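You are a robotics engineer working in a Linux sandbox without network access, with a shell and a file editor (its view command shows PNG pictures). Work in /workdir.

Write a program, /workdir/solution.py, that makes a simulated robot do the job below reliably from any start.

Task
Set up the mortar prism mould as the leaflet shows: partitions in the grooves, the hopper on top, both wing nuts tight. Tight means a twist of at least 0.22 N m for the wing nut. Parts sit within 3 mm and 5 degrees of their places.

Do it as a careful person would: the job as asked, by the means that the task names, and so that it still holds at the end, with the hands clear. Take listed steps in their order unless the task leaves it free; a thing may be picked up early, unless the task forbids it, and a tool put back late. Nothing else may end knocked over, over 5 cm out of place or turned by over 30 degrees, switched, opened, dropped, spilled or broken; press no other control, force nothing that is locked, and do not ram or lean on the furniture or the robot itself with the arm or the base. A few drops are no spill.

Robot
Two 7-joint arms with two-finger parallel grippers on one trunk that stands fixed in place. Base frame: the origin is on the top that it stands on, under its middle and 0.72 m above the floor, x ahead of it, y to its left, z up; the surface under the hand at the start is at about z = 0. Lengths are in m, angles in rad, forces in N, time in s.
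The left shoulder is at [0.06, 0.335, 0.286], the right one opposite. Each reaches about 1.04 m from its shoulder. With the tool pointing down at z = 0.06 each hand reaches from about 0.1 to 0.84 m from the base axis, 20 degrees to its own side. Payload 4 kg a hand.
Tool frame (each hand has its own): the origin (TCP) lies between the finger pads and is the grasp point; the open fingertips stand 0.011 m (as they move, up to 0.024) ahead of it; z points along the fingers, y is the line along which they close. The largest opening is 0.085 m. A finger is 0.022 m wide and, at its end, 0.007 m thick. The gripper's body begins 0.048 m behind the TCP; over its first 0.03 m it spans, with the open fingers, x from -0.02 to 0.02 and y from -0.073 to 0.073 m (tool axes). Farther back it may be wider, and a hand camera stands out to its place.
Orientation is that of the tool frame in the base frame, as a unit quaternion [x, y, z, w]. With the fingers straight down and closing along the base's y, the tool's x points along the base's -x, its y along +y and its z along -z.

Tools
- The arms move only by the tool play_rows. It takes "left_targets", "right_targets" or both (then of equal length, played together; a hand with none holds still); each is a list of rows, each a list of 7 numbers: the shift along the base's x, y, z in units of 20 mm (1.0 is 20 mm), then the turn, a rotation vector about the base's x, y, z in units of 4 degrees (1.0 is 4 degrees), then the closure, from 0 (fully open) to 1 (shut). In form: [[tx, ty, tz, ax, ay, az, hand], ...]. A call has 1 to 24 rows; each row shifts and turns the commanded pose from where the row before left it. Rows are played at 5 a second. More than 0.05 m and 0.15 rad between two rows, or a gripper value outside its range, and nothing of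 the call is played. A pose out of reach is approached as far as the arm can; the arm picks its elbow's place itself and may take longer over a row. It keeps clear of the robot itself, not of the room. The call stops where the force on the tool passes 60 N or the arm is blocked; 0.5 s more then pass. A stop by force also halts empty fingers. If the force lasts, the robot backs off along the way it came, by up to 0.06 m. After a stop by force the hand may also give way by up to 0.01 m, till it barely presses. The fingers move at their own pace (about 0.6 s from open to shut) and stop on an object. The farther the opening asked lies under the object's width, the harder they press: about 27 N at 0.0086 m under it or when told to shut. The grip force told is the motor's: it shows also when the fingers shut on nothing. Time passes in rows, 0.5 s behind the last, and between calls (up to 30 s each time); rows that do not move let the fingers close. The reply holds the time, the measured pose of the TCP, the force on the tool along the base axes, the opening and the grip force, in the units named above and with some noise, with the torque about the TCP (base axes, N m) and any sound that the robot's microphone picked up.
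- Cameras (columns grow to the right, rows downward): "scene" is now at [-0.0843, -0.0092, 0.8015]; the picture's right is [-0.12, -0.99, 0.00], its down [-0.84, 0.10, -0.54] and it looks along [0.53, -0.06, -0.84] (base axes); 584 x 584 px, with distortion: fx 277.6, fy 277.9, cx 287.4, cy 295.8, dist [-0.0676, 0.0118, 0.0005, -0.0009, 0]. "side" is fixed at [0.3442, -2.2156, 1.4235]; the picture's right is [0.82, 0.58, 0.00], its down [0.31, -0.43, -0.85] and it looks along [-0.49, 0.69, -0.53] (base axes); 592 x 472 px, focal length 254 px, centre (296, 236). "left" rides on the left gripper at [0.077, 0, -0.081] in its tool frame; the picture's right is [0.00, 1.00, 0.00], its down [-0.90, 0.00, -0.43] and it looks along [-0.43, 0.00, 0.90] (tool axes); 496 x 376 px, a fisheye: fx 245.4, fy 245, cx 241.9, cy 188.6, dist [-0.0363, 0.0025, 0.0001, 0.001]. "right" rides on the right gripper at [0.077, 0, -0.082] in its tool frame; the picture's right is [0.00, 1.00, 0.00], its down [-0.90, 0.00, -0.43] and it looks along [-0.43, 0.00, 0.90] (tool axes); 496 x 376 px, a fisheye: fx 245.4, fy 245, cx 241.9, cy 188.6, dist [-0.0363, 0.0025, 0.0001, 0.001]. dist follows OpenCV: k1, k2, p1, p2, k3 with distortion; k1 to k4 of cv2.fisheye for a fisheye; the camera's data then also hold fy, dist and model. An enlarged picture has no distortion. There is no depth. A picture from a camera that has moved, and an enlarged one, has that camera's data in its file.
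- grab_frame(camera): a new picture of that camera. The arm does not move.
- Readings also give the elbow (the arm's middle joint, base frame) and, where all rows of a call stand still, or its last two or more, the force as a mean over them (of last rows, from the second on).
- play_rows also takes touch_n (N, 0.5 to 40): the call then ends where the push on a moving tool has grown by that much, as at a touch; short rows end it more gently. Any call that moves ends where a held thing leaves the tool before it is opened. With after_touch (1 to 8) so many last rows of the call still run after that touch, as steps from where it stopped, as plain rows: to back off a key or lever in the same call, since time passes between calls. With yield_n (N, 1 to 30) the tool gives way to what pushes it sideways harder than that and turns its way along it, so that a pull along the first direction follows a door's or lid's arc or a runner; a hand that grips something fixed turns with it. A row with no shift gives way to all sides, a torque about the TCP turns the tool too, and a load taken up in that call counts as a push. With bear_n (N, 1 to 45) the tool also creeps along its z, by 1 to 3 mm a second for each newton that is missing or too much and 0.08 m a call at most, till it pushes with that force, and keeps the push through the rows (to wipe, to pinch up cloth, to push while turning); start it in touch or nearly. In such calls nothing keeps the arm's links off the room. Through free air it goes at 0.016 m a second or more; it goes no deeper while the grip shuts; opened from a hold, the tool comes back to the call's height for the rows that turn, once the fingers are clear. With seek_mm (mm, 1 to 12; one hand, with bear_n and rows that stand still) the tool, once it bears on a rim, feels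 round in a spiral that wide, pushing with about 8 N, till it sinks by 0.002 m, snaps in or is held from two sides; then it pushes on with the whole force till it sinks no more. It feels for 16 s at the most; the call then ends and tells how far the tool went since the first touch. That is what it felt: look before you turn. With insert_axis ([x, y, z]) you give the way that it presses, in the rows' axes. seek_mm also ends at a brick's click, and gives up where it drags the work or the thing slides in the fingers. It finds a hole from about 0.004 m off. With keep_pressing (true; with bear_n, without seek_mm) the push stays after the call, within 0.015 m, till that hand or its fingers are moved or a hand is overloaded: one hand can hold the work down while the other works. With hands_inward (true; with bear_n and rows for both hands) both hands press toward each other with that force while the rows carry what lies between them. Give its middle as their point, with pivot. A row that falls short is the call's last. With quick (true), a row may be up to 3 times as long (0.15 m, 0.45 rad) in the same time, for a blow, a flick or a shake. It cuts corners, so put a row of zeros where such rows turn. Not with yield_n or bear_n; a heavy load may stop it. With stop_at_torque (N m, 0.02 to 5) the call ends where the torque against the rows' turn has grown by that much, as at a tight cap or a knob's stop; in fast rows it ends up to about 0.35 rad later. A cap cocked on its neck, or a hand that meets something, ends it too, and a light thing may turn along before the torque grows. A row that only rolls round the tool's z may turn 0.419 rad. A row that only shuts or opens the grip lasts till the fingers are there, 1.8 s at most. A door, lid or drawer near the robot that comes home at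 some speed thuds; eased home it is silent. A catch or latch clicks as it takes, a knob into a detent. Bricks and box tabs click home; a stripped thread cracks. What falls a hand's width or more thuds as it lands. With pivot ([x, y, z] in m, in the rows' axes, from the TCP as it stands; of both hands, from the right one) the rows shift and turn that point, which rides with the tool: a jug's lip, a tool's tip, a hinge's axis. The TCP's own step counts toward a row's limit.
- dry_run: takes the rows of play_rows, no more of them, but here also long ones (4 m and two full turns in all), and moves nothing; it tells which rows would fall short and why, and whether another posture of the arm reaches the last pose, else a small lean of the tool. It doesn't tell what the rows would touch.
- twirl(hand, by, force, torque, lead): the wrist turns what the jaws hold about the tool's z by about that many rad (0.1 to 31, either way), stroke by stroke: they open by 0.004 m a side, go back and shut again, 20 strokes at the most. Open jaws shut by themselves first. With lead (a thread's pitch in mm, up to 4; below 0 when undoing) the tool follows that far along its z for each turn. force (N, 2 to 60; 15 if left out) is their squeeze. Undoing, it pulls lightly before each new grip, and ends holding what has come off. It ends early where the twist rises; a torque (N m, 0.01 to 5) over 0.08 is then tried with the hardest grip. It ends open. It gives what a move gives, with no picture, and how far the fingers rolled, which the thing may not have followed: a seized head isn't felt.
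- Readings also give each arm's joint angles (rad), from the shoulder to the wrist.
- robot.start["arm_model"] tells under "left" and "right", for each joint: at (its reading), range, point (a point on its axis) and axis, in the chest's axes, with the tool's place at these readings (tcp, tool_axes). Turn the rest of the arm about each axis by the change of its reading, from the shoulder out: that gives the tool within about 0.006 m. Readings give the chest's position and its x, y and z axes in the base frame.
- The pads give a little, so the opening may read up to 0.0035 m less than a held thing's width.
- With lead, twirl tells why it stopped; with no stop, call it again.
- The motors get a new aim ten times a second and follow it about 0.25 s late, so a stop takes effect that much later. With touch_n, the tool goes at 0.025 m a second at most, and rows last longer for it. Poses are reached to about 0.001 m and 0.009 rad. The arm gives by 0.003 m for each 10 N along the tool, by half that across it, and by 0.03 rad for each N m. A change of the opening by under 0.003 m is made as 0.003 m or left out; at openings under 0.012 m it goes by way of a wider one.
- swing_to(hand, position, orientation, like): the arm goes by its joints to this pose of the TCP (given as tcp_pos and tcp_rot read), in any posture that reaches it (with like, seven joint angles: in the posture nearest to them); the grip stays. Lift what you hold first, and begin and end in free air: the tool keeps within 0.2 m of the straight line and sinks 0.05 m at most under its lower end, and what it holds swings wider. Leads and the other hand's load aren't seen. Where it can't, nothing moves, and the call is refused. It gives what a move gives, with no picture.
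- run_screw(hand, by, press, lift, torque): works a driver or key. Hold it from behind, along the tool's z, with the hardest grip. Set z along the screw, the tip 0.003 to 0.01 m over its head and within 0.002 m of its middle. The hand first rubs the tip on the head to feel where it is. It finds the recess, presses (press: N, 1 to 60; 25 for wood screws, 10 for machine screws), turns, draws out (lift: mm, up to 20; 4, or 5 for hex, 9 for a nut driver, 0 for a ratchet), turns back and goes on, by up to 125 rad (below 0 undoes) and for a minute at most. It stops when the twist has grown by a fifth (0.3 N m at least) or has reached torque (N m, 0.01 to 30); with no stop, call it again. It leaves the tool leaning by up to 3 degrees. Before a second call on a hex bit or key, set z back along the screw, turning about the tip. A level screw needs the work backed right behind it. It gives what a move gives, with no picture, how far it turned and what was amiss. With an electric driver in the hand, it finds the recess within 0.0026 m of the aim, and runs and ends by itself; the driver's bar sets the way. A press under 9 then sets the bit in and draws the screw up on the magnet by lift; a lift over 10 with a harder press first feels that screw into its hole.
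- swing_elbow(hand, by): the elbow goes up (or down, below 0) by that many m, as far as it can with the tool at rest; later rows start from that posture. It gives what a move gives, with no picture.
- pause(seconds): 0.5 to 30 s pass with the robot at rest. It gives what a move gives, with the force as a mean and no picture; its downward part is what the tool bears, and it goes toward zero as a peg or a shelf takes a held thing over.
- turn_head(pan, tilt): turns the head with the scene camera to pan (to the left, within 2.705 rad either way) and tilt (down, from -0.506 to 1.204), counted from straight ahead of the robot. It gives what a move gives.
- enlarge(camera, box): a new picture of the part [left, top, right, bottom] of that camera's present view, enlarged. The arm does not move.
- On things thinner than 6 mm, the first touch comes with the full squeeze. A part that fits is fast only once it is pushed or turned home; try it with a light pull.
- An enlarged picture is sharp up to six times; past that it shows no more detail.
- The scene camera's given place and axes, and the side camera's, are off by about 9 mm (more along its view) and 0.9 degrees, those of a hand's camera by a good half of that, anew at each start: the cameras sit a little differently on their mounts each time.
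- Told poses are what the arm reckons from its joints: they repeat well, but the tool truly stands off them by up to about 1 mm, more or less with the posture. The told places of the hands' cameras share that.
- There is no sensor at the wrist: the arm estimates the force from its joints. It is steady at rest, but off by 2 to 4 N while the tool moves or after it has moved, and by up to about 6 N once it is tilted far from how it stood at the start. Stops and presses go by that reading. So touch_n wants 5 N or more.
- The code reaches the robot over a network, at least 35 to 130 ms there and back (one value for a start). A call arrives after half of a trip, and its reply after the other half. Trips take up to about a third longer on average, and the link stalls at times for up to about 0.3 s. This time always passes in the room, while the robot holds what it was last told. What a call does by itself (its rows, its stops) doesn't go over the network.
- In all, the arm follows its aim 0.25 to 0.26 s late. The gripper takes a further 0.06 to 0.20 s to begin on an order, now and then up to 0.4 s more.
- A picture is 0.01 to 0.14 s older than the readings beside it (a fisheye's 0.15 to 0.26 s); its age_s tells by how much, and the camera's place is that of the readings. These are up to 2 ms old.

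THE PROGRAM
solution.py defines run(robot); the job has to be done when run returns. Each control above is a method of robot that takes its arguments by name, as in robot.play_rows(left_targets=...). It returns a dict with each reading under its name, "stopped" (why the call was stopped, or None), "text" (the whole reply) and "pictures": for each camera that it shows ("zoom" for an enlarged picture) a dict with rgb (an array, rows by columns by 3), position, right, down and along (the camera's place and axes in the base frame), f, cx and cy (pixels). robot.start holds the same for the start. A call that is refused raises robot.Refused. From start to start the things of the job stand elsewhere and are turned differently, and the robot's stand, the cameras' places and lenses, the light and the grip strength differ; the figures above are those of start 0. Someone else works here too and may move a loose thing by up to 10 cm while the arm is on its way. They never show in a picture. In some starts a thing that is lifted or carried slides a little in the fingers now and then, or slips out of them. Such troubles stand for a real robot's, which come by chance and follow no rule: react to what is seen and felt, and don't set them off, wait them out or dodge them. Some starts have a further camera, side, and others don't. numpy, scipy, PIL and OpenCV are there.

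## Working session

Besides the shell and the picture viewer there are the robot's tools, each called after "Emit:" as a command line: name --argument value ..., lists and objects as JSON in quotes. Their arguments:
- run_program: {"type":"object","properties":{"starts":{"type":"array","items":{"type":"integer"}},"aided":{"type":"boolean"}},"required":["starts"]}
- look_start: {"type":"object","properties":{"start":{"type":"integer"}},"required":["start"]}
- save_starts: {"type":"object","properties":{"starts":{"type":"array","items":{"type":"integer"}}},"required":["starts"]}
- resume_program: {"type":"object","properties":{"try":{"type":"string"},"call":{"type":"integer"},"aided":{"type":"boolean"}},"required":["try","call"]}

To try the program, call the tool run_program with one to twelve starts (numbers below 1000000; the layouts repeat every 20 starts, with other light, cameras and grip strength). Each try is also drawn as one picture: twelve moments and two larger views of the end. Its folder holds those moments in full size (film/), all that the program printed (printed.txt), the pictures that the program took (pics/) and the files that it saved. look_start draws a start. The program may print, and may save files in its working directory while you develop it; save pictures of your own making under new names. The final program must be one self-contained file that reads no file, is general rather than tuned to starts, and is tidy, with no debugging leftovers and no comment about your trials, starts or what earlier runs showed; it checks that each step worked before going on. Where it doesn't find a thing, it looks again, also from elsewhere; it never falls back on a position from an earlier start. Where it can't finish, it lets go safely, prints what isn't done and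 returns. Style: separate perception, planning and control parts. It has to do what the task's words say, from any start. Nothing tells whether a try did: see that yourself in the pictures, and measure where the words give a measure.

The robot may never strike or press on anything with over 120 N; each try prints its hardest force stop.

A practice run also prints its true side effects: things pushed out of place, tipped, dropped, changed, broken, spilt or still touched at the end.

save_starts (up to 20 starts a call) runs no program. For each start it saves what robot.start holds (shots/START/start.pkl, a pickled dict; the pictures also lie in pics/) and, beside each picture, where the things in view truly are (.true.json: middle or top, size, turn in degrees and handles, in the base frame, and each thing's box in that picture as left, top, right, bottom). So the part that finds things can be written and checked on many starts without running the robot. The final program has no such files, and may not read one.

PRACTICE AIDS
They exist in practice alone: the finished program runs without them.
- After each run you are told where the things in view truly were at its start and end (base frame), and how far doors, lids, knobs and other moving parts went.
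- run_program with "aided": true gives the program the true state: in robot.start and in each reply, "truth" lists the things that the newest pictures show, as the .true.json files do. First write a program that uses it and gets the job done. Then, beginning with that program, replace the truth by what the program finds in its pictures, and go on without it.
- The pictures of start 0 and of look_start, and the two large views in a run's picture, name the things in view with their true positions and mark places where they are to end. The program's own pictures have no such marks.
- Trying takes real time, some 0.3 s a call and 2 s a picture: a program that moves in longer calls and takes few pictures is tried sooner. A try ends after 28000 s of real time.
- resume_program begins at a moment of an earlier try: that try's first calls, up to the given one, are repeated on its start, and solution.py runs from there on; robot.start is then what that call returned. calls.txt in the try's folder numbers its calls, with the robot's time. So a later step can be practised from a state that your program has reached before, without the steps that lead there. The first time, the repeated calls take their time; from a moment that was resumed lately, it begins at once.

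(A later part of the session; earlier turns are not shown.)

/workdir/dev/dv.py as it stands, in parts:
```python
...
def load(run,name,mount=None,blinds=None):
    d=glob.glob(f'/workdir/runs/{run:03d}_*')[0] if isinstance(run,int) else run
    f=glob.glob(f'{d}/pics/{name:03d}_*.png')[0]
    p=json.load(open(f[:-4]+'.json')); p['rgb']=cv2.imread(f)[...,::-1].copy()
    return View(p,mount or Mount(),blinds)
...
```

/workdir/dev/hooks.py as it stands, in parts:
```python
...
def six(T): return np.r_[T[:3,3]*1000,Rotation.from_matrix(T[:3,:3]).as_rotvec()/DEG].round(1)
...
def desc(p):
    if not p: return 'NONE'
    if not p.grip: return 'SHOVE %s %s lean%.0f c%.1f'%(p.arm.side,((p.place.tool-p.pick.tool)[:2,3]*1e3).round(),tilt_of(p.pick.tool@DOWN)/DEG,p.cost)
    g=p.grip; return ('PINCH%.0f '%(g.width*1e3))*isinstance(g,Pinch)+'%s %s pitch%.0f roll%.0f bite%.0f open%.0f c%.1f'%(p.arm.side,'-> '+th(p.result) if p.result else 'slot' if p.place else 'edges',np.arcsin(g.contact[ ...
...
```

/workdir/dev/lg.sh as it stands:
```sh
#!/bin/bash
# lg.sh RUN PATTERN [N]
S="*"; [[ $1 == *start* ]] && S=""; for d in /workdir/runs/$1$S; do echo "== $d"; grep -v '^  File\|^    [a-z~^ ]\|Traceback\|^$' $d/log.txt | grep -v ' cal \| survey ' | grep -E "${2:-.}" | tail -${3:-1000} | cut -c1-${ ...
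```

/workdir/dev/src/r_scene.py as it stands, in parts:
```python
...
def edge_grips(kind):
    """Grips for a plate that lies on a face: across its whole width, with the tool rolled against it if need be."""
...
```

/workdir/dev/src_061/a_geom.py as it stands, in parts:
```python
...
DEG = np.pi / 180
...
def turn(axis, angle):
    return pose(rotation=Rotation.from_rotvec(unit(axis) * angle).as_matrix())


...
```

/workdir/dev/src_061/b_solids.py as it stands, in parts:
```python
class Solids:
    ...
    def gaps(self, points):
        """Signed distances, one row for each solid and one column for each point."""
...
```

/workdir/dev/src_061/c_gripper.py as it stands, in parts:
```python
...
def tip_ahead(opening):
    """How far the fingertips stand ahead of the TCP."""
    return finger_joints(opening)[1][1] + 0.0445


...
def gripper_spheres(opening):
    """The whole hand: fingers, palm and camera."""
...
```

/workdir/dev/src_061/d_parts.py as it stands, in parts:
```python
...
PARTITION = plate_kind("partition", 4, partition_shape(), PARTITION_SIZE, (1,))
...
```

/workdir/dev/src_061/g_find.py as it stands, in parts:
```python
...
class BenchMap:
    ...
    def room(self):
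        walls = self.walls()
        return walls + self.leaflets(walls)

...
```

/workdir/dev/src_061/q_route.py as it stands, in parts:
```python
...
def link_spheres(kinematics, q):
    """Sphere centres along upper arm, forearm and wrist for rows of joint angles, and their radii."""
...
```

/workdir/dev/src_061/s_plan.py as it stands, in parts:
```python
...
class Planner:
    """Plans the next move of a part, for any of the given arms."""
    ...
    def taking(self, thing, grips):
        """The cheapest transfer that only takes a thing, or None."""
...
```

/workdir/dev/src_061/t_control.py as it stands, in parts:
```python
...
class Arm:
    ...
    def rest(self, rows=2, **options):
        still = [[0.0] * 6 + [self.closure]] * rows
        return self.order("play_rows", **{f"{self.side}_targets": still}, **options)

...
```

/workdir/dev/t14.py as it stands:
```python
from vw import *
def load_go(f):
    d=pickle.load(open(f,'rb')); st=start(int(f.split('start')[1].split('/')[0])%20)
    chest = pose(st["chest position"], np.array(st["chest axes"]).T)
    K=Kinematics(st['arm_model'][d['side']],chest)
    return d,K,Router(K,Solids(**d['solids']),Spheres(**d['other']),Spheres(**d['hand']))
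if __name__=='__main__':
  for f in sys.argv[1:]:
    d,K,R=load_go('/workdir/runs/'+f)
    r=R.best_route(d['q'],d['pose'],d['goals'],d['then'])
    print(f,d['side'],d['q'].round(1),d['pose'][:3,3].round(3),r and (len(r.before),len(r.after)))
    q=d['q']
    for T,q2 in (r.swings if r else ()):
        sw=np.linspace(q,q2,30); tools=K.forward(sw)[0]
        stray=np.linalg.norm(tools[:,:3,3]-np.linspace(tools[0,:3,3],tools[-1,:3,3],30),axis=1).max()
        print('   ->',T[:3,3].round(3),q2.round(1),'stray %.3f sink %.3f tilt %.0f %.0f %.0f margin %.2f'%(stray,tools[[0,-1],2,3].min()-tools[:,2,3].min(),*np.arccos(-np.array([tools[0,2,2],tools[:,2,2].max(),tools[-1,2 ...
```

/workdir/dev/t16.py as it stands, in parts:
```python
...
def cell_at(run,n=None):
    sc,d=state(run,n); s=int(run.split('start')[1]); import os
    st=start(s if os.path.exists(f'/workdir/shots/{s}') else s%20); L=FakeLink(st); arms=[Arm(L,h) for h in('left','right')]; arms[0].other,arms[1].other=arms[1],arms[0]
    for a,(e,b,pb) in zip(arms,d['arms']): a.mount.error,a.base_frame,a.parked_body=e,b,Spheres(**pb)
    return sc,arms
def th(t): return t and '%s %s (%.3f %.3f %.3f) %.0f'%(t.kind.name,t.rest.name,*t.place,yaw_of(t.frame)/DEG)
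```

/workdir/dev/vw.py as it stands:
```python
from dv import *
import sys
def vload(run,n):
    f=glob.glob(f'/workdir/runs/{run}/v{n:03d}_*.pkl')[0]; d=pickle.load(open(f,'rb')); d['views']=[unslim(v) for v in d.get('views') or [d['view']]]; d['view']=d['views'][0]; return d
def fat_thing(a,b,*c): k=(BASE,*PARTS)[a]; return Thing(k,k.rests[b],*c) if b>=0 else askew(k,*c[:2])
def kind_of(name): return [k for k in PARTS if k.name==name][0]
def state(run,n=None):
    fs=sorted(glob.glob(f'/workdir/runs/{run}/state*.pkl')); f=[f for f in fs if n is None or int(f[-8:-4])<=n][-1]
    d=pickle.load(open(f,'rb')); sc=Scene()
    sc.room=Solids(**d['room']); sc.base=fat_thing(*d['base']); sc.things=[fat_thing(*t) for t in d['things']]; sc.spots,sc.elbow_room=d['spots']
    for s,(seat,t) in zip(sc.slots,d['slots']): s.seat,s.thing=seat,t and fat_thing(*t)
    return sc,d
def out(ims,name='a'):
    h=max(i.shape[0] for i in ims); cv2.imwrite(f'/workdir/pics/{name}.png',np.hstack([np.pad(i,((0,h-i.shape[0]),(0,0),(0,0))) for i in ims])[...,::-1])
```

```bash
cd /workdir/dev; export OMP_NUM_THREADS=1; grep "stroke\|SETB\|swing" ../runs/062_start141/log.txt | awk '$1+0>=600 && $1+0<=934' | cut -c1-150; cat > t19.py <<'E'
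from t14 import *
def trail(run):
    f=open(f'/workdir/runs/{run}/trails.pkl','rb'); T=[]
    try:
        while True: T.append(pickle.load(f))
    except EOFError: return T
E
python3 - <<'E'
from t19 import *
T=trail('062_start141'); d,K,R=load_go('/workdir/runs/062_start141/go0941.pkl')
n=len(T)
for i in list(range(n-260,n-90,9))+list(range(n-100,n-84)):
    s,q,P,poses=T[i]
    if s=='left': print(i,q.round(2),link_spheres(K,q[None])[0][0,6].round(2),six(P)[:3].round(),len(poses))
E
```

```text
 644 p123 1097s   swing right [ 0.2821 -0.4919  0.2809] [-0.2 -0.   0.4  2.   0.   1.2  0.6]
 657 p124 1117s   swing left [0.2825 0.035  0.2003] [ 1.5  0.3  0.7  1.9 -0.3  1.  -1.4]
 678 p127 1151s   swing left [0.333  0.3073 0.2796] [ 1.7  0.3  2.   2.  -0.3  1.3  0.4]
 680 p127 1157s   swing right [ 0.2836 -0.2203  0.2001] [-0.7  0.1 -1.2  2.2  0.1  0.9  1. ]
 687 p128 1166s stroke 0 10 [ 282.2019 -220.0579  111.4052] 180 0.018 [ 0.9  2.8 -0.3] [0.26, 0.01, -0.13]
 691 p128 1175s stroke 1 10 [ 282.2019 -220.0579  111.4052] 181 0.018 [ 3.  -2.9 -0.8] [-0.06, 0.1, -0.12]
 695 p128 1184s stroke 2 10 [ 282.2019 -220.0579  111.4052] 179 0.018 [ 2.3 -7.1  0.4] [-0.33, -0.1, -0.1]
 699 p128 1193s stroke 3 10 [ 282.2019 -220.0579  111.4052] 180 0.018 [  4.9 -11.6  -0.2] [-0.35, -0.29, 0.02]
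 703 p128 1203s stroke 4 10 [ 282.2019 -220.0579  111.4052] 180 0.0168 [  8.1 -16.2  -0.2] [-0.35, -0.24, 0.02]
 707 p128 1212s stroke 5 10 [ 282.2019 -220.0579  111.4052] 180 0.0168 [ 13. -25.   1.] [-0.23, 0.21, -0.12]
 712 p128 1224s stroke 6 10 [ 282.2019 -220.0579  111.4052] 179 0.0165 [  4.1 -22.4   3.4] [-0.44, -0.17, 0.0]
 716 p128 1233s stroke 7 10 [ 282.2019 -220.0579  111.4052] 180 0.0168 [  6.3 -19.7   1.5] [-0.42, -0.19, 0.02]
 720 p128 1242s stroke 8 10 [ 282.2019 -220.0579  111.4052] 180 0.0168 [  6.9 -20.1   1.2] [-0.34, -0.19, 0.13]
 724 p128 1251s stroke 9 10 [ 282.2019 -220.0579  111.4052] 180 0.0168 [  8.7 -17.5  -1. ] [-0.48, -0.01, -0.04]
 735 p131 1265s   swing right [ 0.2828 -0.4931  0.2798] [ 1.2  0.2  2.1  2.  -0.2  1.2  0.9]
 737 p131 1273s   swing left [0.2823 0.0356 0.2002] [ 1.5  0.3  0.8  1.9 -0.3  1.  -1.4]
 744 p132 1282s stroke 0 9 [282.3533  35.4114 111.4052] 180 0.018 [6.1 3.7 0.4] [-0.25, 0.2, 0.02]
 748 p132 1292s stroke 1 9 [282.3533  35.4114 111.4052] 180 0.018 [ 7.1  8.  -0.3] [-0.12, -0.29, 0.11]
 752 p132 1301s stroke 2 9 [282.3533  35.4114 111.4052] 180 0.018 [13.1 12.3  0. ] [0.19, -0.13, 0.18]
 756 p132 1311s stroke 3 9 [282.3533  35.4114 111.4052] 179 0.0168 [16.  16.   4.7] [-0.11, -0.08, -0.04]
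 760 p132 1320s stroke 4 9 [282.3533  35.4114 111.4052] 74 0.0281 [ 0.1 -0.1  1.7] [0.28, 0.07, 0.17]
 770 p135 1332s   swing left [0.2818 0.0357 0.1997] [ 1.5  0.3  0.8  1.9 -0.3  1.  -1.6]
 777 p136 1341s stroke 0 2 [281.9028  34.4913 111.4052] 180 0.018 [1.4 5.1 0. ] [-0.05, 0.15, 0.0]
 781 p136 1351s stroke 1 2 [281.9028  34.4913 111.4052] 179 0.018 [ 6.2 13.3  1.3] [-0.01, -0.33, 0.24]
 786 p136 1364s stroke 2 2 [281.9028  34.4913 111.4052] 180 0.0168 [ 8.4 32.2  1.5] [0.02, 0.01, 0.07]
 835 p136 1410s stroke 3 2 [281.9028  34.4913 111.4052] 180 0.0043 [18.1 -2.1 -1.1] [-0.55, -0.31, 0.35]
 851 p136 1427s stroke 4 2 [281.9028  34.4913 111.4052] 24 0.018 [12.7 -4.4  0.2] [-0.54, 0.13, 0.11]
 861 p139 1438s   swing left [0.2818 0.0349 0.2001] [ 1.5  0.3  0.8  1.9 -0.3  1.  -1.3]
 868 p140 1447s stroke 0 1 [282.0703  34.9398 111.4052] 180 0.018 [ 2.6  5.1 -0.2] [-0.08, -0.27, 0.03]
 873 p140 1460s stroke 1 1 [282.0703  34.9398 111.4052] 180 0.0168 [17.6 18.4 -0.1] [0.25, 0.07, 0.11]
 887 p140 1481s stroke 2 1 [282.0703  34.9398 111.4052] 180 0.0 [-0.8  0.8  0.3] [-0.21, 0.08, -0.04]
 892 p140 1495s stroke 3 1 [282.0703  34.9398 111.4052] 180 0.0165 [7.2 9.5 2.9] [-0.03, 0.07, 0.17]
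 905 p140 1514s stroke 4 1 [282.0703  34.9398 111.4052] 180 0.0168 [10.9 11.3 -1. ] [0.0, -0.48, 0.03]
 921 p140 1530s stroke 5 1 [282.0703  34.9398 111.4052] 15 0.0275 [ 1.8 -8.2  2.4] [-0.06, 0.39, 0.07]
374 [ 1.51  0.32  0.76  1.94 -0.26  0.98 -1.42] [0.08 0.2  0.68] [282.  36. 200.] 1
383 [ 1.79  0.77  1.31  2.06 -0.88  1.03 -0.83] [0.   0.04 0.58] [279.  25. 113.] 12
392 [ 1.41  0.48  0.66  2.07 -0.44  0.73 -1.46] [0.1  0.14 0.66] [282.  35. 112.] 12
401 [ 1.86  1.02  1.58  2.03 -1.02  1.35 -0.63] [-0.03 -0.02  0.5 ] [269.  22. 114.] 1
410 [ 1.85  0.92  1.48  2.04 -0.94  1.24 -0.13] [-0.02  0.    0.53] [264.  31. 114.] 1
419 [ 1.81  0.8   1.34  2.05 -0.83  1.11  0.4 ] [-0.    0.03  0.57] [265.  43. 114.] 1
428 [ 1.75  0.71  1.22  2.05 -0.72  1.01  0.85] [0.02 0.05 0.6 ] [272.  51. 114.] 1
437 [ 1.68  0.62  1.04  2.05 -0.57  0.88  1.38] [0.04 0.08 0.62] [285.  54. 114.] 1
446 [ 1.85  1.1   1.7   2.12 -1.14  1.4  -0.7 ] [-0.03 -0.04  0.47] [280.  33. 113.] 24
455 [ 1.86  1.07  1.68  2.12 -1.12  1.36 -0.32] [-0.03 -0.03  0.48] [278.  34. 113.] 21
464 [ 1.43  0.42  0.68  2.02 -0.36  0.82 -1.25] [0.09 0.16 0.67] [283.  35. 142.] 7
473 [ 1.84  0.81  1.35  2.06 -0.89  1.09 -0.23] [-0.01  0.03  0.57] [265.  26. 112.] 1
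482 [ 1.81  1.15  1.72  2.08 -1.13  1.49 -0.43] [-0.02 -0.05  0.45] [282.  35. 111.] 24
491 [ 1.84  1.11  1.69  2.07 -1.1   1.44 -0.14] [-0.03 -0.04  0.47] [277.  33. 113.] 1
500 [ 1.86  1.08  1.66  2.07 -1.1   1.39 -0.26] [-0.04 -0.03  0.48] [274.  27. 113.] 23
509 [ 1.86  1.08  1.66  2.07 -1.09  1.39 -0.26] [-0.04 -0.03  0.48] [274.  27. 113.] 4
507 [ 1.86  1.08  1.66  2.07 -1.09  1.39 -0.26] [-0.04 -0.03  0.48] [274.  27. 113.] 23
508 [ 1.86  1.08  1.66  2.07 -1.09  1.39 -0.26] [-0.04 -0.03  0.48] [274.  27. 113.] 23
509 [ 1.86  1.08  1.66  2.07 -1.09  1.39 -0.26] [-0.04 -0.03  0.48] [274.  27. 113.] 4
510 [ 1.86  1.06  1.67  2.07 -1.08  1.39 -0.26] [-0.04 -0.03  0.48] [275.  30. 119.] 2
511 [ 1.86  1.07  1.67  2.07 -1.08  1.39 -0.26] [-0.04 -0.03  0.48] [275.  30. 119.] 5
512 [ 1.86  1.07  1.67  2.07 -1.08  1.39 -0.26] [-0.03 -0.03  0.48] [275.  30. 119.] 5
513 [ 1.86  1.07  1.67  2.07 -1.08  1.39 -0.26] [-0.04 -0.03  0.48] [275.  30. 119.] 5
514 [ 1.86  1.07  1.67  2.07 -1.08  1.39 -0.26] [-0.03 -0.03  0.48] [275.  30. 119.] 5
515 [ 1.86  1.07  1.67  2.07 -1.08  1.39 -0.26] [-0.03 -0.03  0.48] [275.  30. 119.] 5
516 [ 1.86  1.07  1.67  2.07 -1.08  1.39 -0.26] [-0.03 -0.03  0.48] [275.  30. 119.] 5
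517 [ 1.86  1.07  1.67  2.07 -1.08  1.39 -0.26] [-0.03 -0.03  0.48] [275.  30. 119.] 5
518 [ 1.86  1.07  1.67  2.07 -1.08  1.39 -0.26] [-0.03 -0.03  0.48] [275.  30. 119.] 5
519 [ 1.86  1.07  1.67  2.07 -1.08  1.39 -0.26] [-0.03 -0.03  0.48] [275.  30. 119.] 5
520 [ 1.86  1.07  1.67  2.07 -1.08  1.39 -0.26] [-0.03 -0.03  0.48] [275.  30. 119.] 5
521 [ 1.86  1.07  1.67  2.07 -1.08  1.39 -0.26] [-0.04 -0.03  0.48] [275.  30. 119.] 5
522 [ 1.86  1.07  1.67  2.07 -1.08  1.39 -0.26] [-0.03 -0.03  0.48] [275.  30. 119.] 5
```

```bash
cd /workdir/dev; export OMP_NUM_THREADS=1; for r in ../runs/062_*; do echo -n "$(basename $r) "; grep " stroke " $r/log.txt | sed 's/\[/ [ /g; s/\]/ ] /g' | awk '{f=sqrt($15*$15+$16*$16); printf "%s%.0f ", ($5==0?"| ":""), f}'; echo; done; python3 - <<'E'
from t19 import *
T=trail('062_start141'); d,K,R=load_go('/workdir/runs/062_start147/go0836.pkl')
I=[i for i,t in enumerate(T) if t[0]=='right' and abs(t[2][2,3]-.112)<.004 and abs(t[2][1,3]+.22)<.02 and i>300 and len(t[3])>5]
for i in I[:24]:
    s,q,P,poses=T[i]
    print(i,q.round(2),link_spheres(K,q[None])[0][0,6].round(2),six(P)[:3].round(1),'->',six(poses[-1])[:3].round(1),len(poses))
E
```

```text
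062_start140 | 8 17 23 22 22 18 25 1 | 4 0 5 8 13 24 1 5 5 1 3 8 13 4 | 5 12 13 19 3 | 1 
062_start141 | 3 4 7 13 18 28 23 21 21 20 | 7 11 18 23 0 | 5 15 33 18 13 | 6 25 1 12 16 8 
062_start143 | 2 2 4 8 21 9 | 1 2 1 3 1 2 2 9 17 1 4 14 2 | 4 1 | 1 3 1 3 | 1 
062_start144 | 5 7 10 10 16 27 6 5 7 | 5 4 3 6 4 11 17 27 21 20 35 38 2 | 5 7 5 3 | 4 
062_start146 | 4 1 2 1 3 3 1 2 2 2 | 3 1 1 2 3 1 2 2 3 3 4 0 | 4 1 | 2 
062_start147 | 6 18 23 2 | 3 5 4 6 15 23 9 12 20 17 14 20 23 21 2 | 1 1 2 2 1 2 2 | 2 
062_start149 | 5 3 3 6 11 12 18 22 23 | 1 1 3 4 2 3 4 2 7 18 21 2 31 16 1 4 | 0 1 | 2 
062_start150 | 4 4 3 3 1 3 2 1 3 3 | 3 4 3 2 4 4 3 2 2 4 19 1 | 3 1 1 | 1 
062_start151 | 3 3 4 8 12 13 12 12 12 10 | 1 2 3 2 3 4 3 2 2 3 2 3 | 4 1 | 2 
062_start154 | 4 4 2 5 9 17 18 18 16 15 | 4 6 1 4 6 13 19 36 4 8 14 2 | 0 3 | 3 
062_start156 | 5 3 3 3 2 2 4 1 3 2 | 7 13 27 21 21 20 20 17 20 32 32 2 15 3 1 | 1 2 | 1 
062_start158 
350 [-0.25  0.35 -0.86  2.38  0.51  0.58  0.55] [ 0.2  -0.37  0.68] [ 282.4 -220.8  111.5] -> [ 282.4 -220.8  111.5] 12
351 [ 0.69  0.23  0.27  2.41 -0.12  0.51 -1.89] [ 0.14 -0.27  0.7 ] [ 282.9 -220.8  111. ] -> [ 282.2 -220.1  111.4] 12
352 [-0.47  0.55 -1.25  2.38  0.81  0.75  0.18] [ 0.25 -0.44  0.65] [ 282.5 -220.   111.7] -> [ 282.5 -220.   111.7] 12
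353 [ 0.48  0.22  0.03  2.41 -0.    0.5  -2.03] [ 0.15 -0.29  0.7 ] [ 282.8 -221.2  111.3] -> [ 282.2 -220.1  111.4] 12
354 [-0.48  0.59 -1.31  2.38  0.86  0.8   0.12] [ 0.26 -0.45  0.64] [ 282.3 -219.2  112.1] -> [ 282.3 -219.2  112.1] 12
355 [ 0.46  0.22  0.01  2.41  0.01  0.5  -2.04] [ 0.15 -0.29  0.7 ] [ 282.7 -221.6  111.7] -> [ 282.2 -220.1  111.4] 12
356 [-0.46  0.56 -1.26  2.38  0.83  0.77  0.14] [ 0.25 -0.44  0.64] [ 282.3 -217.9  111.8] -> [ 282.3 -217.9  111.8] 12
357 [ 0.46  0.23 -0.01  2.41  0.04  0.51 -2.08] [ 0.15 -0.29  0.7 ] [ 282.7 -222.4  111.6] -> [ 282.2 -220.1  111.4] 12
358 [-0.44  0.59 -1.28  2.37  0.86  0.8   0.1 ] [ 0.26 -0.44  0.64] [ 282.3 -215.3  111.2] -> [ 282.3 -215.3  111.2] 12
359 [ 0.47  0.23 -0.02  2.4   0.06  0.51 -2.12] [ 0.15 -0.29  0.7 ] [ 282.4 -221.3  110.8] -> [ 282.2 -220.1  111.4] 12
360 [-0.44  0.6  -1.3   2.37  0.87  0.81  0.09] [ 0.27 -0.44  0.64] [ 282.4 -213.9  111.9] -> [ 282.4 -213.9  111.9] 12
361 [ 0.51  0.23  0.02  2.41  0.06  0.51 -2.12] [ 0.15 -0.29  0.7 ] [ 282.6 -222.8  111.8] -> [ 282.2 -220.1  111.4] 12
362 [-0.41  0.58 -1.27  2.36  0.85  0.8   0.09] [ 0.26 -0.43  0.64] [ 282.2 -210.9  111.8] -> [ 282.2 -210.9  111.8] 12
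363 [-0.16  0.34 -0.81  2.38  0.5   0.6  -1.03] [ 0.19 -0.36  0.68] [ 279.6 -219.6  111.8] -> [ 282.2 -210.9  111.8] 7
364 [ 0.67  0.24  0.18  2.4  -0.01  0.52 -2.05] [ 0.14 -0.27  0.69] [ 282.6 -216.1  111.6] -> [ 282.2 -220.1  111.4] 12
365 [-0.39  0.56 -1.23  2.36  0.8   0.78  0.13] [ 0.26 -0.42  0.65] [ 277.2 -210.5  111.1] -> [ 277.2 -210.5  111.1] 12
366 [ 0.61  0.25  0.13  2.38  0.    0.55 -2.07] [ 0.15 -0.28  0.69] [ 283.  -219.   111.1] -> [ 282.2 -220.1  111.4] 12
367 [-0.39  0.53 -1.21  2.37  0.8   0.75  0.15] [ 0.25 -0.42  0.65] [ 277.6 -211.6  111.7] -> [ 277.6 -211.6  111.7] 12
368 [ 0.67  0.24  0.2   2.4  -0.02  0.52 -2.04] [ 0.14 -0.27  0.69] [ 282.7 -219.7  111.1] -> [ 282.2 -220.1  111.4] 12
369 [-0.4   0.53 -1.22  2.37  0.79  0.75  0.16] [ 0.25 -0.42  0.65] [ 277.  -211.1  111.7] -> [ 277.  -211.1  111.7] 12
```

```bash
cd /workdir/runs/062_start141; ls film | head -30; ls pics | tail -4; ls pics | grep side | head -3
```

```text
00_0s.png
01_74s.png
02_220s.png
03_442s.png
04_717s.png
05_996s.png
06_1144s.png
07_1324s.png
08_1535s.png
09_1942s.png
10_2294s.png
11_2606s.png
982_scene.json
982_scene.png
983_scene.json
983_scene.png
```

View /workdir/runs/062_start141/film.png

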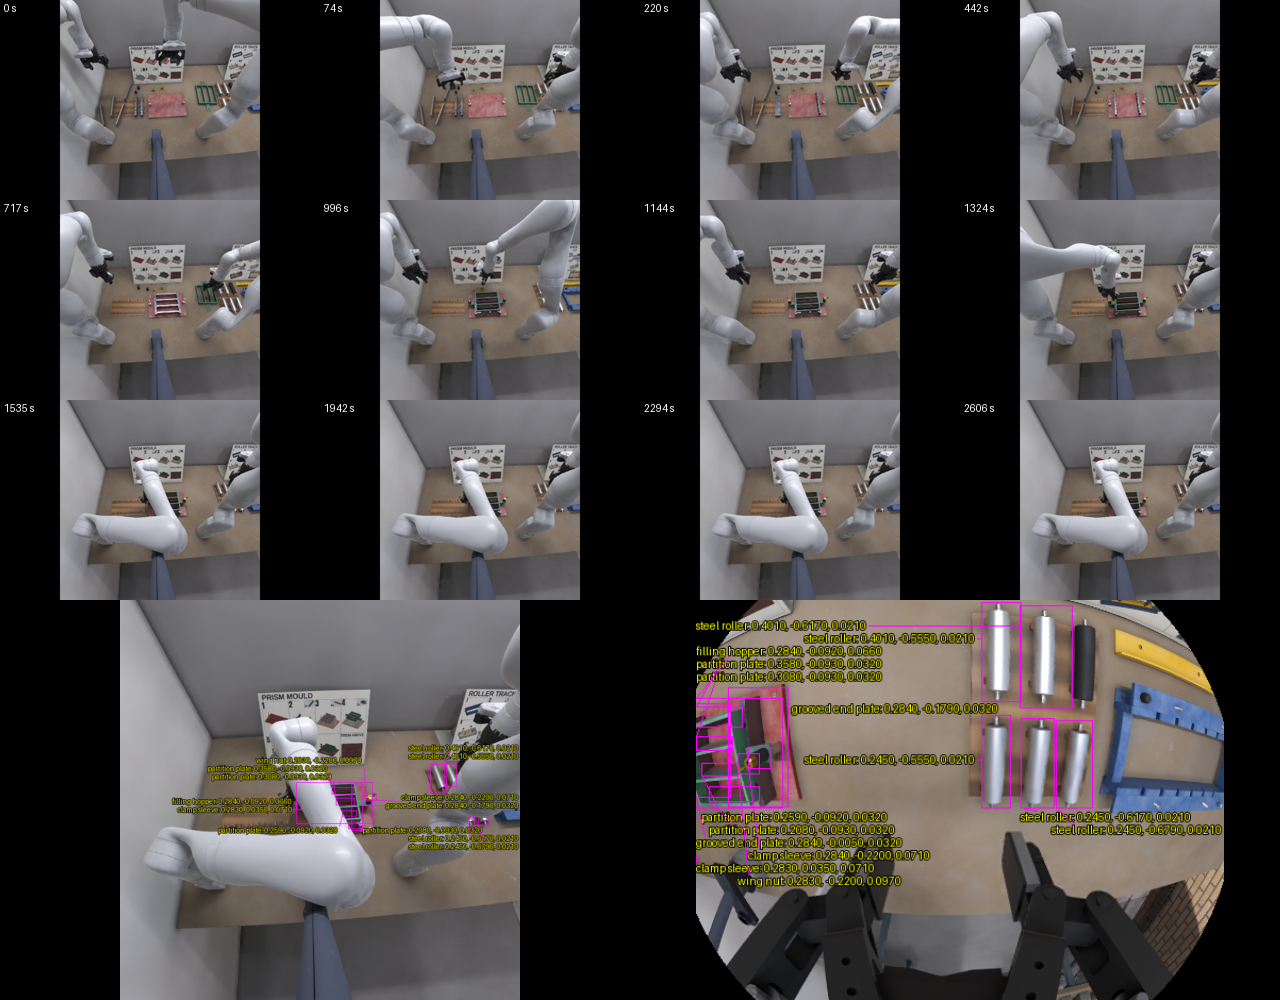

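```bash
cd /workdir/dev; export OMP_NUM_THREADS=1; ./lg.sh 062_start158 'PLAN|SETB|TRUE| see |grasp|!' 1000 150 | sed -n 8,20p;  ./lg.sh 062_start149 'PLAN|SETB|TRUE| see |grasp|!|offer|taken' 1000 150 | sed -n 8,40p; python3 - <<'E'
from t19 import *
for run,y in (('062_start158',.57),('062_start149',.57)):
  T=trail(run)
  for i,(s,q,P,poses) in enumerate(T):
    if s=='left' and min(P[2,3],poses[-1][2,3])<.035 and P[1,3]>.5 and P[0,3]>.25: print(run[-3:],i,six(P),'->',six(poses[-1])[:3],len(poses))
print(tip_ahead(.04),tip_ahead(.046),tip_ahead(.056),tip_ahead(0))
E
```

```text
 139 p31 205s  see end plate upright (0.3326 0.1093 0.0322) 0 s0.99 was [-0.9  1.   0.2  0.5  0.   0.5]
 139 p31 205s PLAN right slot pitch-35 roll-0 bite20 open30 c3.7
 144 p31 212s   grasp w=0.0141 40.0
 159 p33 236s   ! play_rows the right tool went since the first touch: [0.0013, 0.0007, 0.0002] stopped in row 2 (right hand): it sank and bears again
 195 p42 274s   ! play_rows the right tool went since the first touch: [-0.0008, -0.0026, 0.0005] stopped in row 2 (right hand): it sank and bears aga
 225 p48 312s  see partition flat (0.3380 0.5667 0.0058) 0 s0.87 was [ 0.6 -0.   0.1 -2.2  1.2  0.3]
 240 p50 340s  see partition flat (0.3371 0.5669 0.0053) -0 s0.93 was [-1.   0.2 -0.5  1.3 -1.9 -0.4]
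 256 p52 370s  see partition flat (0.3375 0.5669 0.0053) 0 s0.85 was [ 0.5  0.   0.  -1.   2.   0.4]
 256 p52 370s PLAN left edges pitch0 roll5 bite4 open51 c10.9
 271 p52 404s SETBACK Lost('the jaws do not close on the partition as planned')
 323 p68 465s   TRUE partition plate [0.338, 0.586, 0.005] 0.0 90 ('flat', array([1., 0., 1.]))
 331 p70 484s  see partition flat (0.3400 0.5862 0.0074) -0 s0.82 was [ 1.4  0.1  1.4  0.5  0.9 -0.3]
 347 p72 517s  see partition flat (0.3382 0.5865 0.0061) -0 s0.87 was [-1.7  0.3 -1.3 -0.5 -2.  -0. ]
 140 p31 224s  see end plate upright (0.3325 0.1071 0.0324) -0 s0.98 was [ 0.9 -0.7  0.4 -0.1  0.1 -0.1]
 140 p31 224s PLAN right slot pitch-35 roll0 bite20 open30 c3.7
 145 p31 231s   grasp w=0.0141 39.9
 179 p36 280s  see partition flat (0.3712 0.5691 0.0072) -143 s0.85 was [-1.3  0.9 -0.3  2.2 -0.9 -0.3]
 187 p38 287s  see partition flat (0.3722 0.5699 0.0066) -142 s0.80 was [-1.3 -0.1 -0.5  0.7 -0.4  0.2]
 195 p40 299s  see partition flat (0.3711 0.5691 0.0069) -142 s0.85 was [ 1.4 -0.1  0.2 -0.4  0.4 -0.1]
 195 p40 299s PLAN left edges pitch0 roll4 bite6 open57 c9.3
 204 p40 312s SETBACK Lost('the jaws do not close on the partition as planned')
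 257 p56 383s   TRUE partition plate [0.481, 0.451, 0.023] -171.0 2 ('upright', array([-1.,  1., -2.]))
 257 p56 383s   TRUE partition plate [0.363, 0.583, 0.008] 35.0 92 ('flat', array([-0.,  0., -1.]))
 265 p58 403s  see partition flat (0.3615 0.5835 0.0108) -145 s0.70 was [ 0.9 -0.8  3.5 -6.   0.6 -0.2]
 275 p60 424s  see partition flat (0.3615 0.5835 0.0061) -145 s0.81 was [-0.1  0.7 -4.7  8.7  1.4 -0.4]
 285 p62 443s  see partition flat (0.3612 0.5832 0.0105) -145 s0.73 was [ 0.4  0.1  4.4 -9.7 -0.9  0.6]
 285 p62 443s PLAN left edges pitch0 roll-9 bite8 open56 c8.9
 293 p62 460s SETBACK Lost('the jaws do not close on the partition as planned')
 358 p78 561s   TRUE partition plate [0.481, 0.451, 0.023] -171.0 2 ('upright', array([-1.,  1., -1.]))
 358 p78 561s   TRUE partition plate [0.353, 0.597, 0.005] 25.0 90 ('askew', array([-0.,  1.,  1.]))
 368 p80 598s  see partition flat (0.3523 0.5975 0.0045) -155 s0.91 was [ 0.3  0.  -1.1 -0.2  0.3 -0.1]
 372 p81 602s  see partition flat (0.3509 0.5972 0.0059) -155 s0.88 was [ 1.4 -0.4  1.4 -0.7  0.2  0.2]
 372 p81 602s PLAN left edges pitch-12 roll1 bite6 open50 c11.8
 377 p81 610s   grasp w=0.0401 40.6
 384 p81 625s   offer left [ 361.8 -111.2  139.8    0.4  166.   -69.1] [ 0.7  0.6  0.   2.1 -1.7  0.6 -2.3] [ 0.2  0.5  0.7  2.2 -1.1  1.3  0.9] [  0.
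 386 p82 626s   offered [-1.   1.1  0.7  7.6 -0.4  3. ] 0.36 215
 386 p82 626s SETBACK Setback('the plate does not show in the hand that offers it')
 413 p87 668s  see partition flat (0.1171 0.0455 0.0059) -54 s0.77 was [-1.  -0.4  1.4 -0.2  0.8 -0.2]
 413 p87 668s PLAN left edges pitch0 roll0 bite8 open56 c6.6
 418 p87 682s   grasp w=0.0401 39.6
 424 p87 692s   offer left [ 361.3 -111.9  139.8  134.9    0.     0.1] [ 0.   0.8 -0.9  2.1 -0.2 -0.  -0.4] [ 0.   0.3  0.4  2.3 -1.   1.1  1.1] [-20.
 426 p88 692s   offered [ 0.5 -0.4  1.1 -1.5 -1.8  0.6] 0.97 213
 428 p88 695s   offer left [ 361.4 -111.9  139.8  134.9    0.     0.1] [ 0.   0.8 -0.9  2.1 -0.2 -0.  -0.4] [ 0.   0.3  0.4  2.4 -1.   1.1  1.1] [-17.
 431 p88 700s   grasp w=0.0101 40.0
 431 p88 700s   taken [ 0.6 -0.3 -0.3  0.2  0.3  0. ] [ 0.5 -0.7 -0.2] [ 0.4 -0.4 -2.5]
 458 p93 743s  see partition upright (0.3366 0.3865 0.0234) 0 s0.79 was [-0.   1.   0.   0.7  0.1  0. ]
158 139 [ 323.    559.6    91.5     0.89 -178.75   -8.77] -> [321.99 564.1   34.91] 8
158 140 [ 322.6   563.5    34.3     0.18 -178.79   -8.05] -> [321.86 564.85  26.94] 2
158 141 [ 322.6   565.9    33.7     0.54 -179.57   -8.45] -> [322.65 564.77  45.65] 3
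158 182 [322.3  583.9   34.6    0.54 178.88  10.58] -> [321.93 583.99  27.18] 2
158 183 [322.5  583.    33.6    0.72 179.08  11.13] -> [322.37 581.52  45.51] 4
149 94 [ 361.9   555.7    91.     57.96 -168.52   -4.99] -> [359.69 558.28  34.5 ] 8
149 95 [ 359.8   557.5    33.9    57.05 -168.84   -4.81] -> [359.3  558.6   26.51] 2
149 96 [ 358.8   558.7    30.1    57.05 -168.84   -4.81] -> [358.99 558.52  34.35] 1
149 137 [ 349.9   571.1    37.2  -163.66  -52.2     5.17] -> [350.14 571.65  29.67] 2
149 138 [ 352.1   571.     33.9  -163.55  -52.16    4.99] -> [353.28 569.57  45.76] 4
149 178 [307.1  575.7   90.1  -36.02 164.19   5.07] -> [318.09 581.49  34.58] 8
149 179 [318.3  581.7   35.1  -36.81 163.79   4.73] -> [319.61 582.32  26.77] 3
149 180 [320.2  581.9   27.   -35.78 163.9    4.89] -> [319.61 582.32  46.77] 4
0.022693446652187005 0.02183575475909856 0.019999622640166033 0.024216780755299407
```

```bash
cd /workdir/dev; export OMP_NUM_THREADS=1; cat src/c_gripper.py | sed -n 1,90p; python3 - <<'E'
from t16 import *
sc,arms=cell_at('062_start158',230)
t=[t for t in sc.things if t.rest.name=='flat'][0]; print(th(t))
print('wall',[ (six(P)[:3]-0,h) for P,h in zip(sc.room.poses,sc.room.halves)][:3]); print(sc.room.gaps(np.array([[.337,.6,.1]])).min()+.6)
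for w in (0.04,0.046,0.05,0.056):
    h=gripper_spheres(w); print(w,[ (round(z,2),round((np.abs(h.centres[:,1])+h.radii)[np.abs(h.centres[:,2]-z)<.012].max(initial=0)*1e3)) for z in np.arange(0,-.25,-.024)])
P=Planner(sc,arms)
for P.narrow in (False,True):
  for roll in (0,3,-3,6,-6):
    g=[g for g in edge_grips(PARTITION) if abs(np.arcsin((turn(X,np.pi/2)@g.contact)[2,1])/DEG-roll)<.5]
    if g: print(P.narrow,roll,len(g),desc(P.taking(t,g)))
E
```

```text
# ======================================================================
# The gripper, in its tool frame
# ======================================================================

FULL_OPENING = 0.085
PAD_LENGTH, PAD_HALF_WIDTH, PAD_THICKNESS = 0.0375, 0.011, 0.0075


def finger_joints(opening):
    """(y, z) of the joints of one finger's linkage: inner, pad, outer, elbow and drive."""
    inner, drive = np.array([0.0132, -0.0775]), np.array([0.0306, -0.0835])
    lean = np.arcsin((opening / 2 + PAD_THICKNESS - inner[0]) / 0.0575)
    pad = inner + 0.0575 * np.array([np.sin(lean), np.cos(lean)])
    swing = 0.570 - lean
    elbow = drive + 0.0318 * np.array([np.cos(swing), np.sin(swing)])
    return inner, pad, pad + (0.018, -0.0065), elbow, drive


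def tip_ahead(opening):
    """How far the fingertips stand ahead of the TCP."""
    return finger_joints(opening)[1][1] + 0.0445


def gripper_solids(opening):
    """The fingers and the palm, as they hide things from the hand's camera."""
    inner, pad, outer, elbow, drive = finger_joints(opening)
    tip, near = tip_ahead(opening), opening / 2

    def link(a, b, half_width):
        length = np.linalg.norm(b - a) / 2 + 0.007
        slope = turn(X, np.arctan2(b[1] - a[1], b[0] - a[0]))
        return box(-half_width, half_width, -length, length, -0.007, 0.007).at(shift(0, *(a + b) / 2) @ slope)

    finger = union([box(-PAD_HALF_WIDTH, PAD_HALF_WIDTH, near, near + PAD_THICKNESS, tip - PAD_LENGTH, tip),
                    box(-0.011, 0.011, near, near + 0.014, pad[1], tip - 0.015),
                    link(inner, pad, 0.0195), link(pad, outer, 0.0135),
                    link(outer, elbow, 0.0135), link(elbow, drive, 0.0135)])
    return finger + finger.at(turn(Z, np.pi)) + box(-0.0375, 0.0375, -0.043, 0.043, -0.14, -0.066)


class Spheres:
    """A moving body as a cloud of spheres, for clearance checks."""

    def __init__(self, centres=(), radii=()):
        self.centres = np.array(centres, float).reshape(-1, 3)
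        self.radii = np.zeros(len(self.centres)) + radii

    def __add__(self, other):
        return Spheres(np.vstack([self.centres, other.centres]), np.concatenate([self.radii, other.radii]))

    def at(self, T):
        return Spheres(apply(T, self.centres), self.radii)


def lattice(xs, ys, zs):
    return np.array(list(itertools.product(xs, ys, zs)))


@functools.lru_cache(maxsize=256)
def gripper_spheres(opening):
    """The whole hand: fingers, palm and camera."""
    inner, pad, outer, elbow, drive = finger_joints(opening)
    tip, near, r = tip_ahead(opening), opening / 2, PAD_THICKNESS / 2

    def link(a, b, half_width, n):
        xs = np.linspace(0.007 - half_width, half_width - 0.007, 2 + (half_width > 0.015))
        return Spheres([(x, y, z) for y, z in np.linspace(a, b, n) for x in xs], 0.0072)

    finger = (Spheres(lattice(np.linspace(-0.0075, 0.0075, 4), [near + r], tip - np.linspace(r, 0.034, 6)), r)
              + Spheres(lattice([-0.011, 0, 0.011], [near, near + PAD_THICKNESS], [tip]), 0.0)
              + link((near + 0.007, tip - 0.022), pad, 0.012, 3) + link(inner, pad, 0.0195, 5)
              + link(outer, elbow, 0.0135, 5) + link(elbow, drive, 0.0135, 3))
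    palm = (Spheres(lattice([-0.02, 0.02], [-0.025, 0, 0.025], [-0.083]), 0.02)
            + Spheres(lattice([0], [0], [-0.105, -0.13]), 0.043))
    camera = (Spheres(lattice([0.055, 0.08], [-0.015, 0.015], [-0.095]), 0.02)
              + Spheres(lattice([0.058], [-0.026, 0, 0.026], [-0.153]), 0.026)
              + Spheres(lattice([-0.04], [0], [-0.115]), 0.022))
    return finger + finger.at(turn(Z, np.pi)) + palm + camera


def covering_spheres(solids, step=0.02):
    """Spheres that roughly cover the solids."""
    cover = Spheres()
    for T, half in zip(solids.poses, solids.halves):
        counts = np.ceil(2 * half / step).astype(int)
        ticks = [(np.arange(n) + 0.5) * 2 * h / n - h for h, n in zip(half, counts)]
        cover += Spheres(apply(T, lattice(*ticks)), np.linalg.norm(half / counts))
    return cover
partition flat (0.337 0.567 0.006) -0
wall [(array([1246.99,   -5.44,  950.  ]), array([0.505, 2.005, 1.055])), (array([   5.02, 1150.99,  950.  ]), array([0.505, 2.005, 1.055])), (array([ 623.51, -591.37,  133.46]), array([0.02  , 0.1555, 0.155 ]))]
0.6445352763385221
0.04 [(np.float64(0.0), 34), (np.float64(-0.02), 53), (np.float64(-0.05), 60), (np.float64(-0.07), 68), (np.float64(-0.1), 43), (np.float64(-0.12), 43), (np.float64(-0.14), 52), (np.float64(-0.17), 0), (np.float64(-0.19), 0), (np.float64(-0.22), 0), (np.float64(-0.24), 0)]
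0.046 [(np.float64(0.0), 37), (np.float64(-0.02), 56), (np.float64(-0.05), 62), (np.float64(-0.07), 68), (np.float64(-0.1), 43), (np.float64(-0.12), 43), (np.float64(-0.14), 52), (np.float64(-0.17), 0), (np.float64(-0.19), 0), (np.float64(-0.22), 0), (np.float64(-0.24), 0)]
0.05 [(np.float64(0.0), 39), (np.float64(-0.02), 58), (np.float64(-0.05), 63), (np.float64(-0.07), 69), (np.float64(-0.1), 43), (np.float64(-0.12), 43), (np.float64(-0.14), 52), (np.float64(-0.17), 0), (np.float64(-0.19), 0), (np.float64(-0.22), 0), (np.float64(-0.24), 0)]
0.056 [(np.float64(0.0), 42), (np.float64(-0.02), 61), (np.float64(-0.05), 65), (np.float64(-0.07), 69), (np.float64(-0.1), 43), (np.float64(-0.12), 43), (np.float64(-0.14), 52), (np.float64(-0.17), 0), (np.float64(-0.19), 0), (np.float64(-0.22), 0), (np.float64(-0.24), 0)]
False 0 45 pL xTraceback (most recent call last):
  File "<stdin>", line 11, in <module>
  File "/workdir/dev/t7.py", line 19, in desc
    if not p.grip: return 'SHOVE %s %s lean%.0f c%.1f'%(p.arm.side,((p.place.tool-p.pick.tool)[:2,3]*1e3).round(),tilt_of(p.pick.tool@DOWN)/DEG,p.cost)
           ^^^^^^
AttributeError: 'NoneType' object has no attribute 'grip'
```

```bash
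cd /workdir/dev; wc -l src/*.py; cat build.sh; cat L.sh; cat lg.sh; ls ../runs | tail -15
```

```text
    97 src/a_geom.py
   156 src/b_solids.py
    90 src/c_gripper.py
   161 src/d_parts.py
   215 src/e_view.py
    36 src/f_colour.py
   192 src/g_find.py
   258 src/h_parts.py
   168 src/i_askew.py
    89 src/p_kin.py
   267 src/q_route.py
   245 src/r_scene.py
   358 src/s_plan.py
   191 src/t_control.py
   152 src/v_survey.py
   435 src/w_skills.py
   135 src/y_job.py
  3245 total
#!/bin/bash
cd /workdir/dev; cat src/[a-y]_*.py "$@" > ../solution.py; python3 -m py_compile ../solution.py; date
L () 
{ 
    awk -v a=$2 -v b=$3 '$1+0>=a && $1+0<=b' ../runs/$1/log.txt | grep -v 'swing\|ease\|twist' | cut -c1-${4:-150}
}
#!/bin/bash
# lg.sh RUN PATTERN [N]
S="*"; [[ $1 == *start* ]] && S=""; for d in /workdir/runs/$1$S; do echo "== $d"; grep -v '^  File\|^    [a-z~^ ]\|Traceback\|^$' $d/log.txt | grep -v ' cal \| survey ' | grep -E "${2:-.}" | tail -${3:-1000} | cut -c1-${4:-170}; done
061_start134
061_start136
061_start138
062_start140
062_start141
062_start143
062_start144
062_start146
062_start147
062_start149
062_start150
062_start151
062_start154
062_start156
062_start158
```

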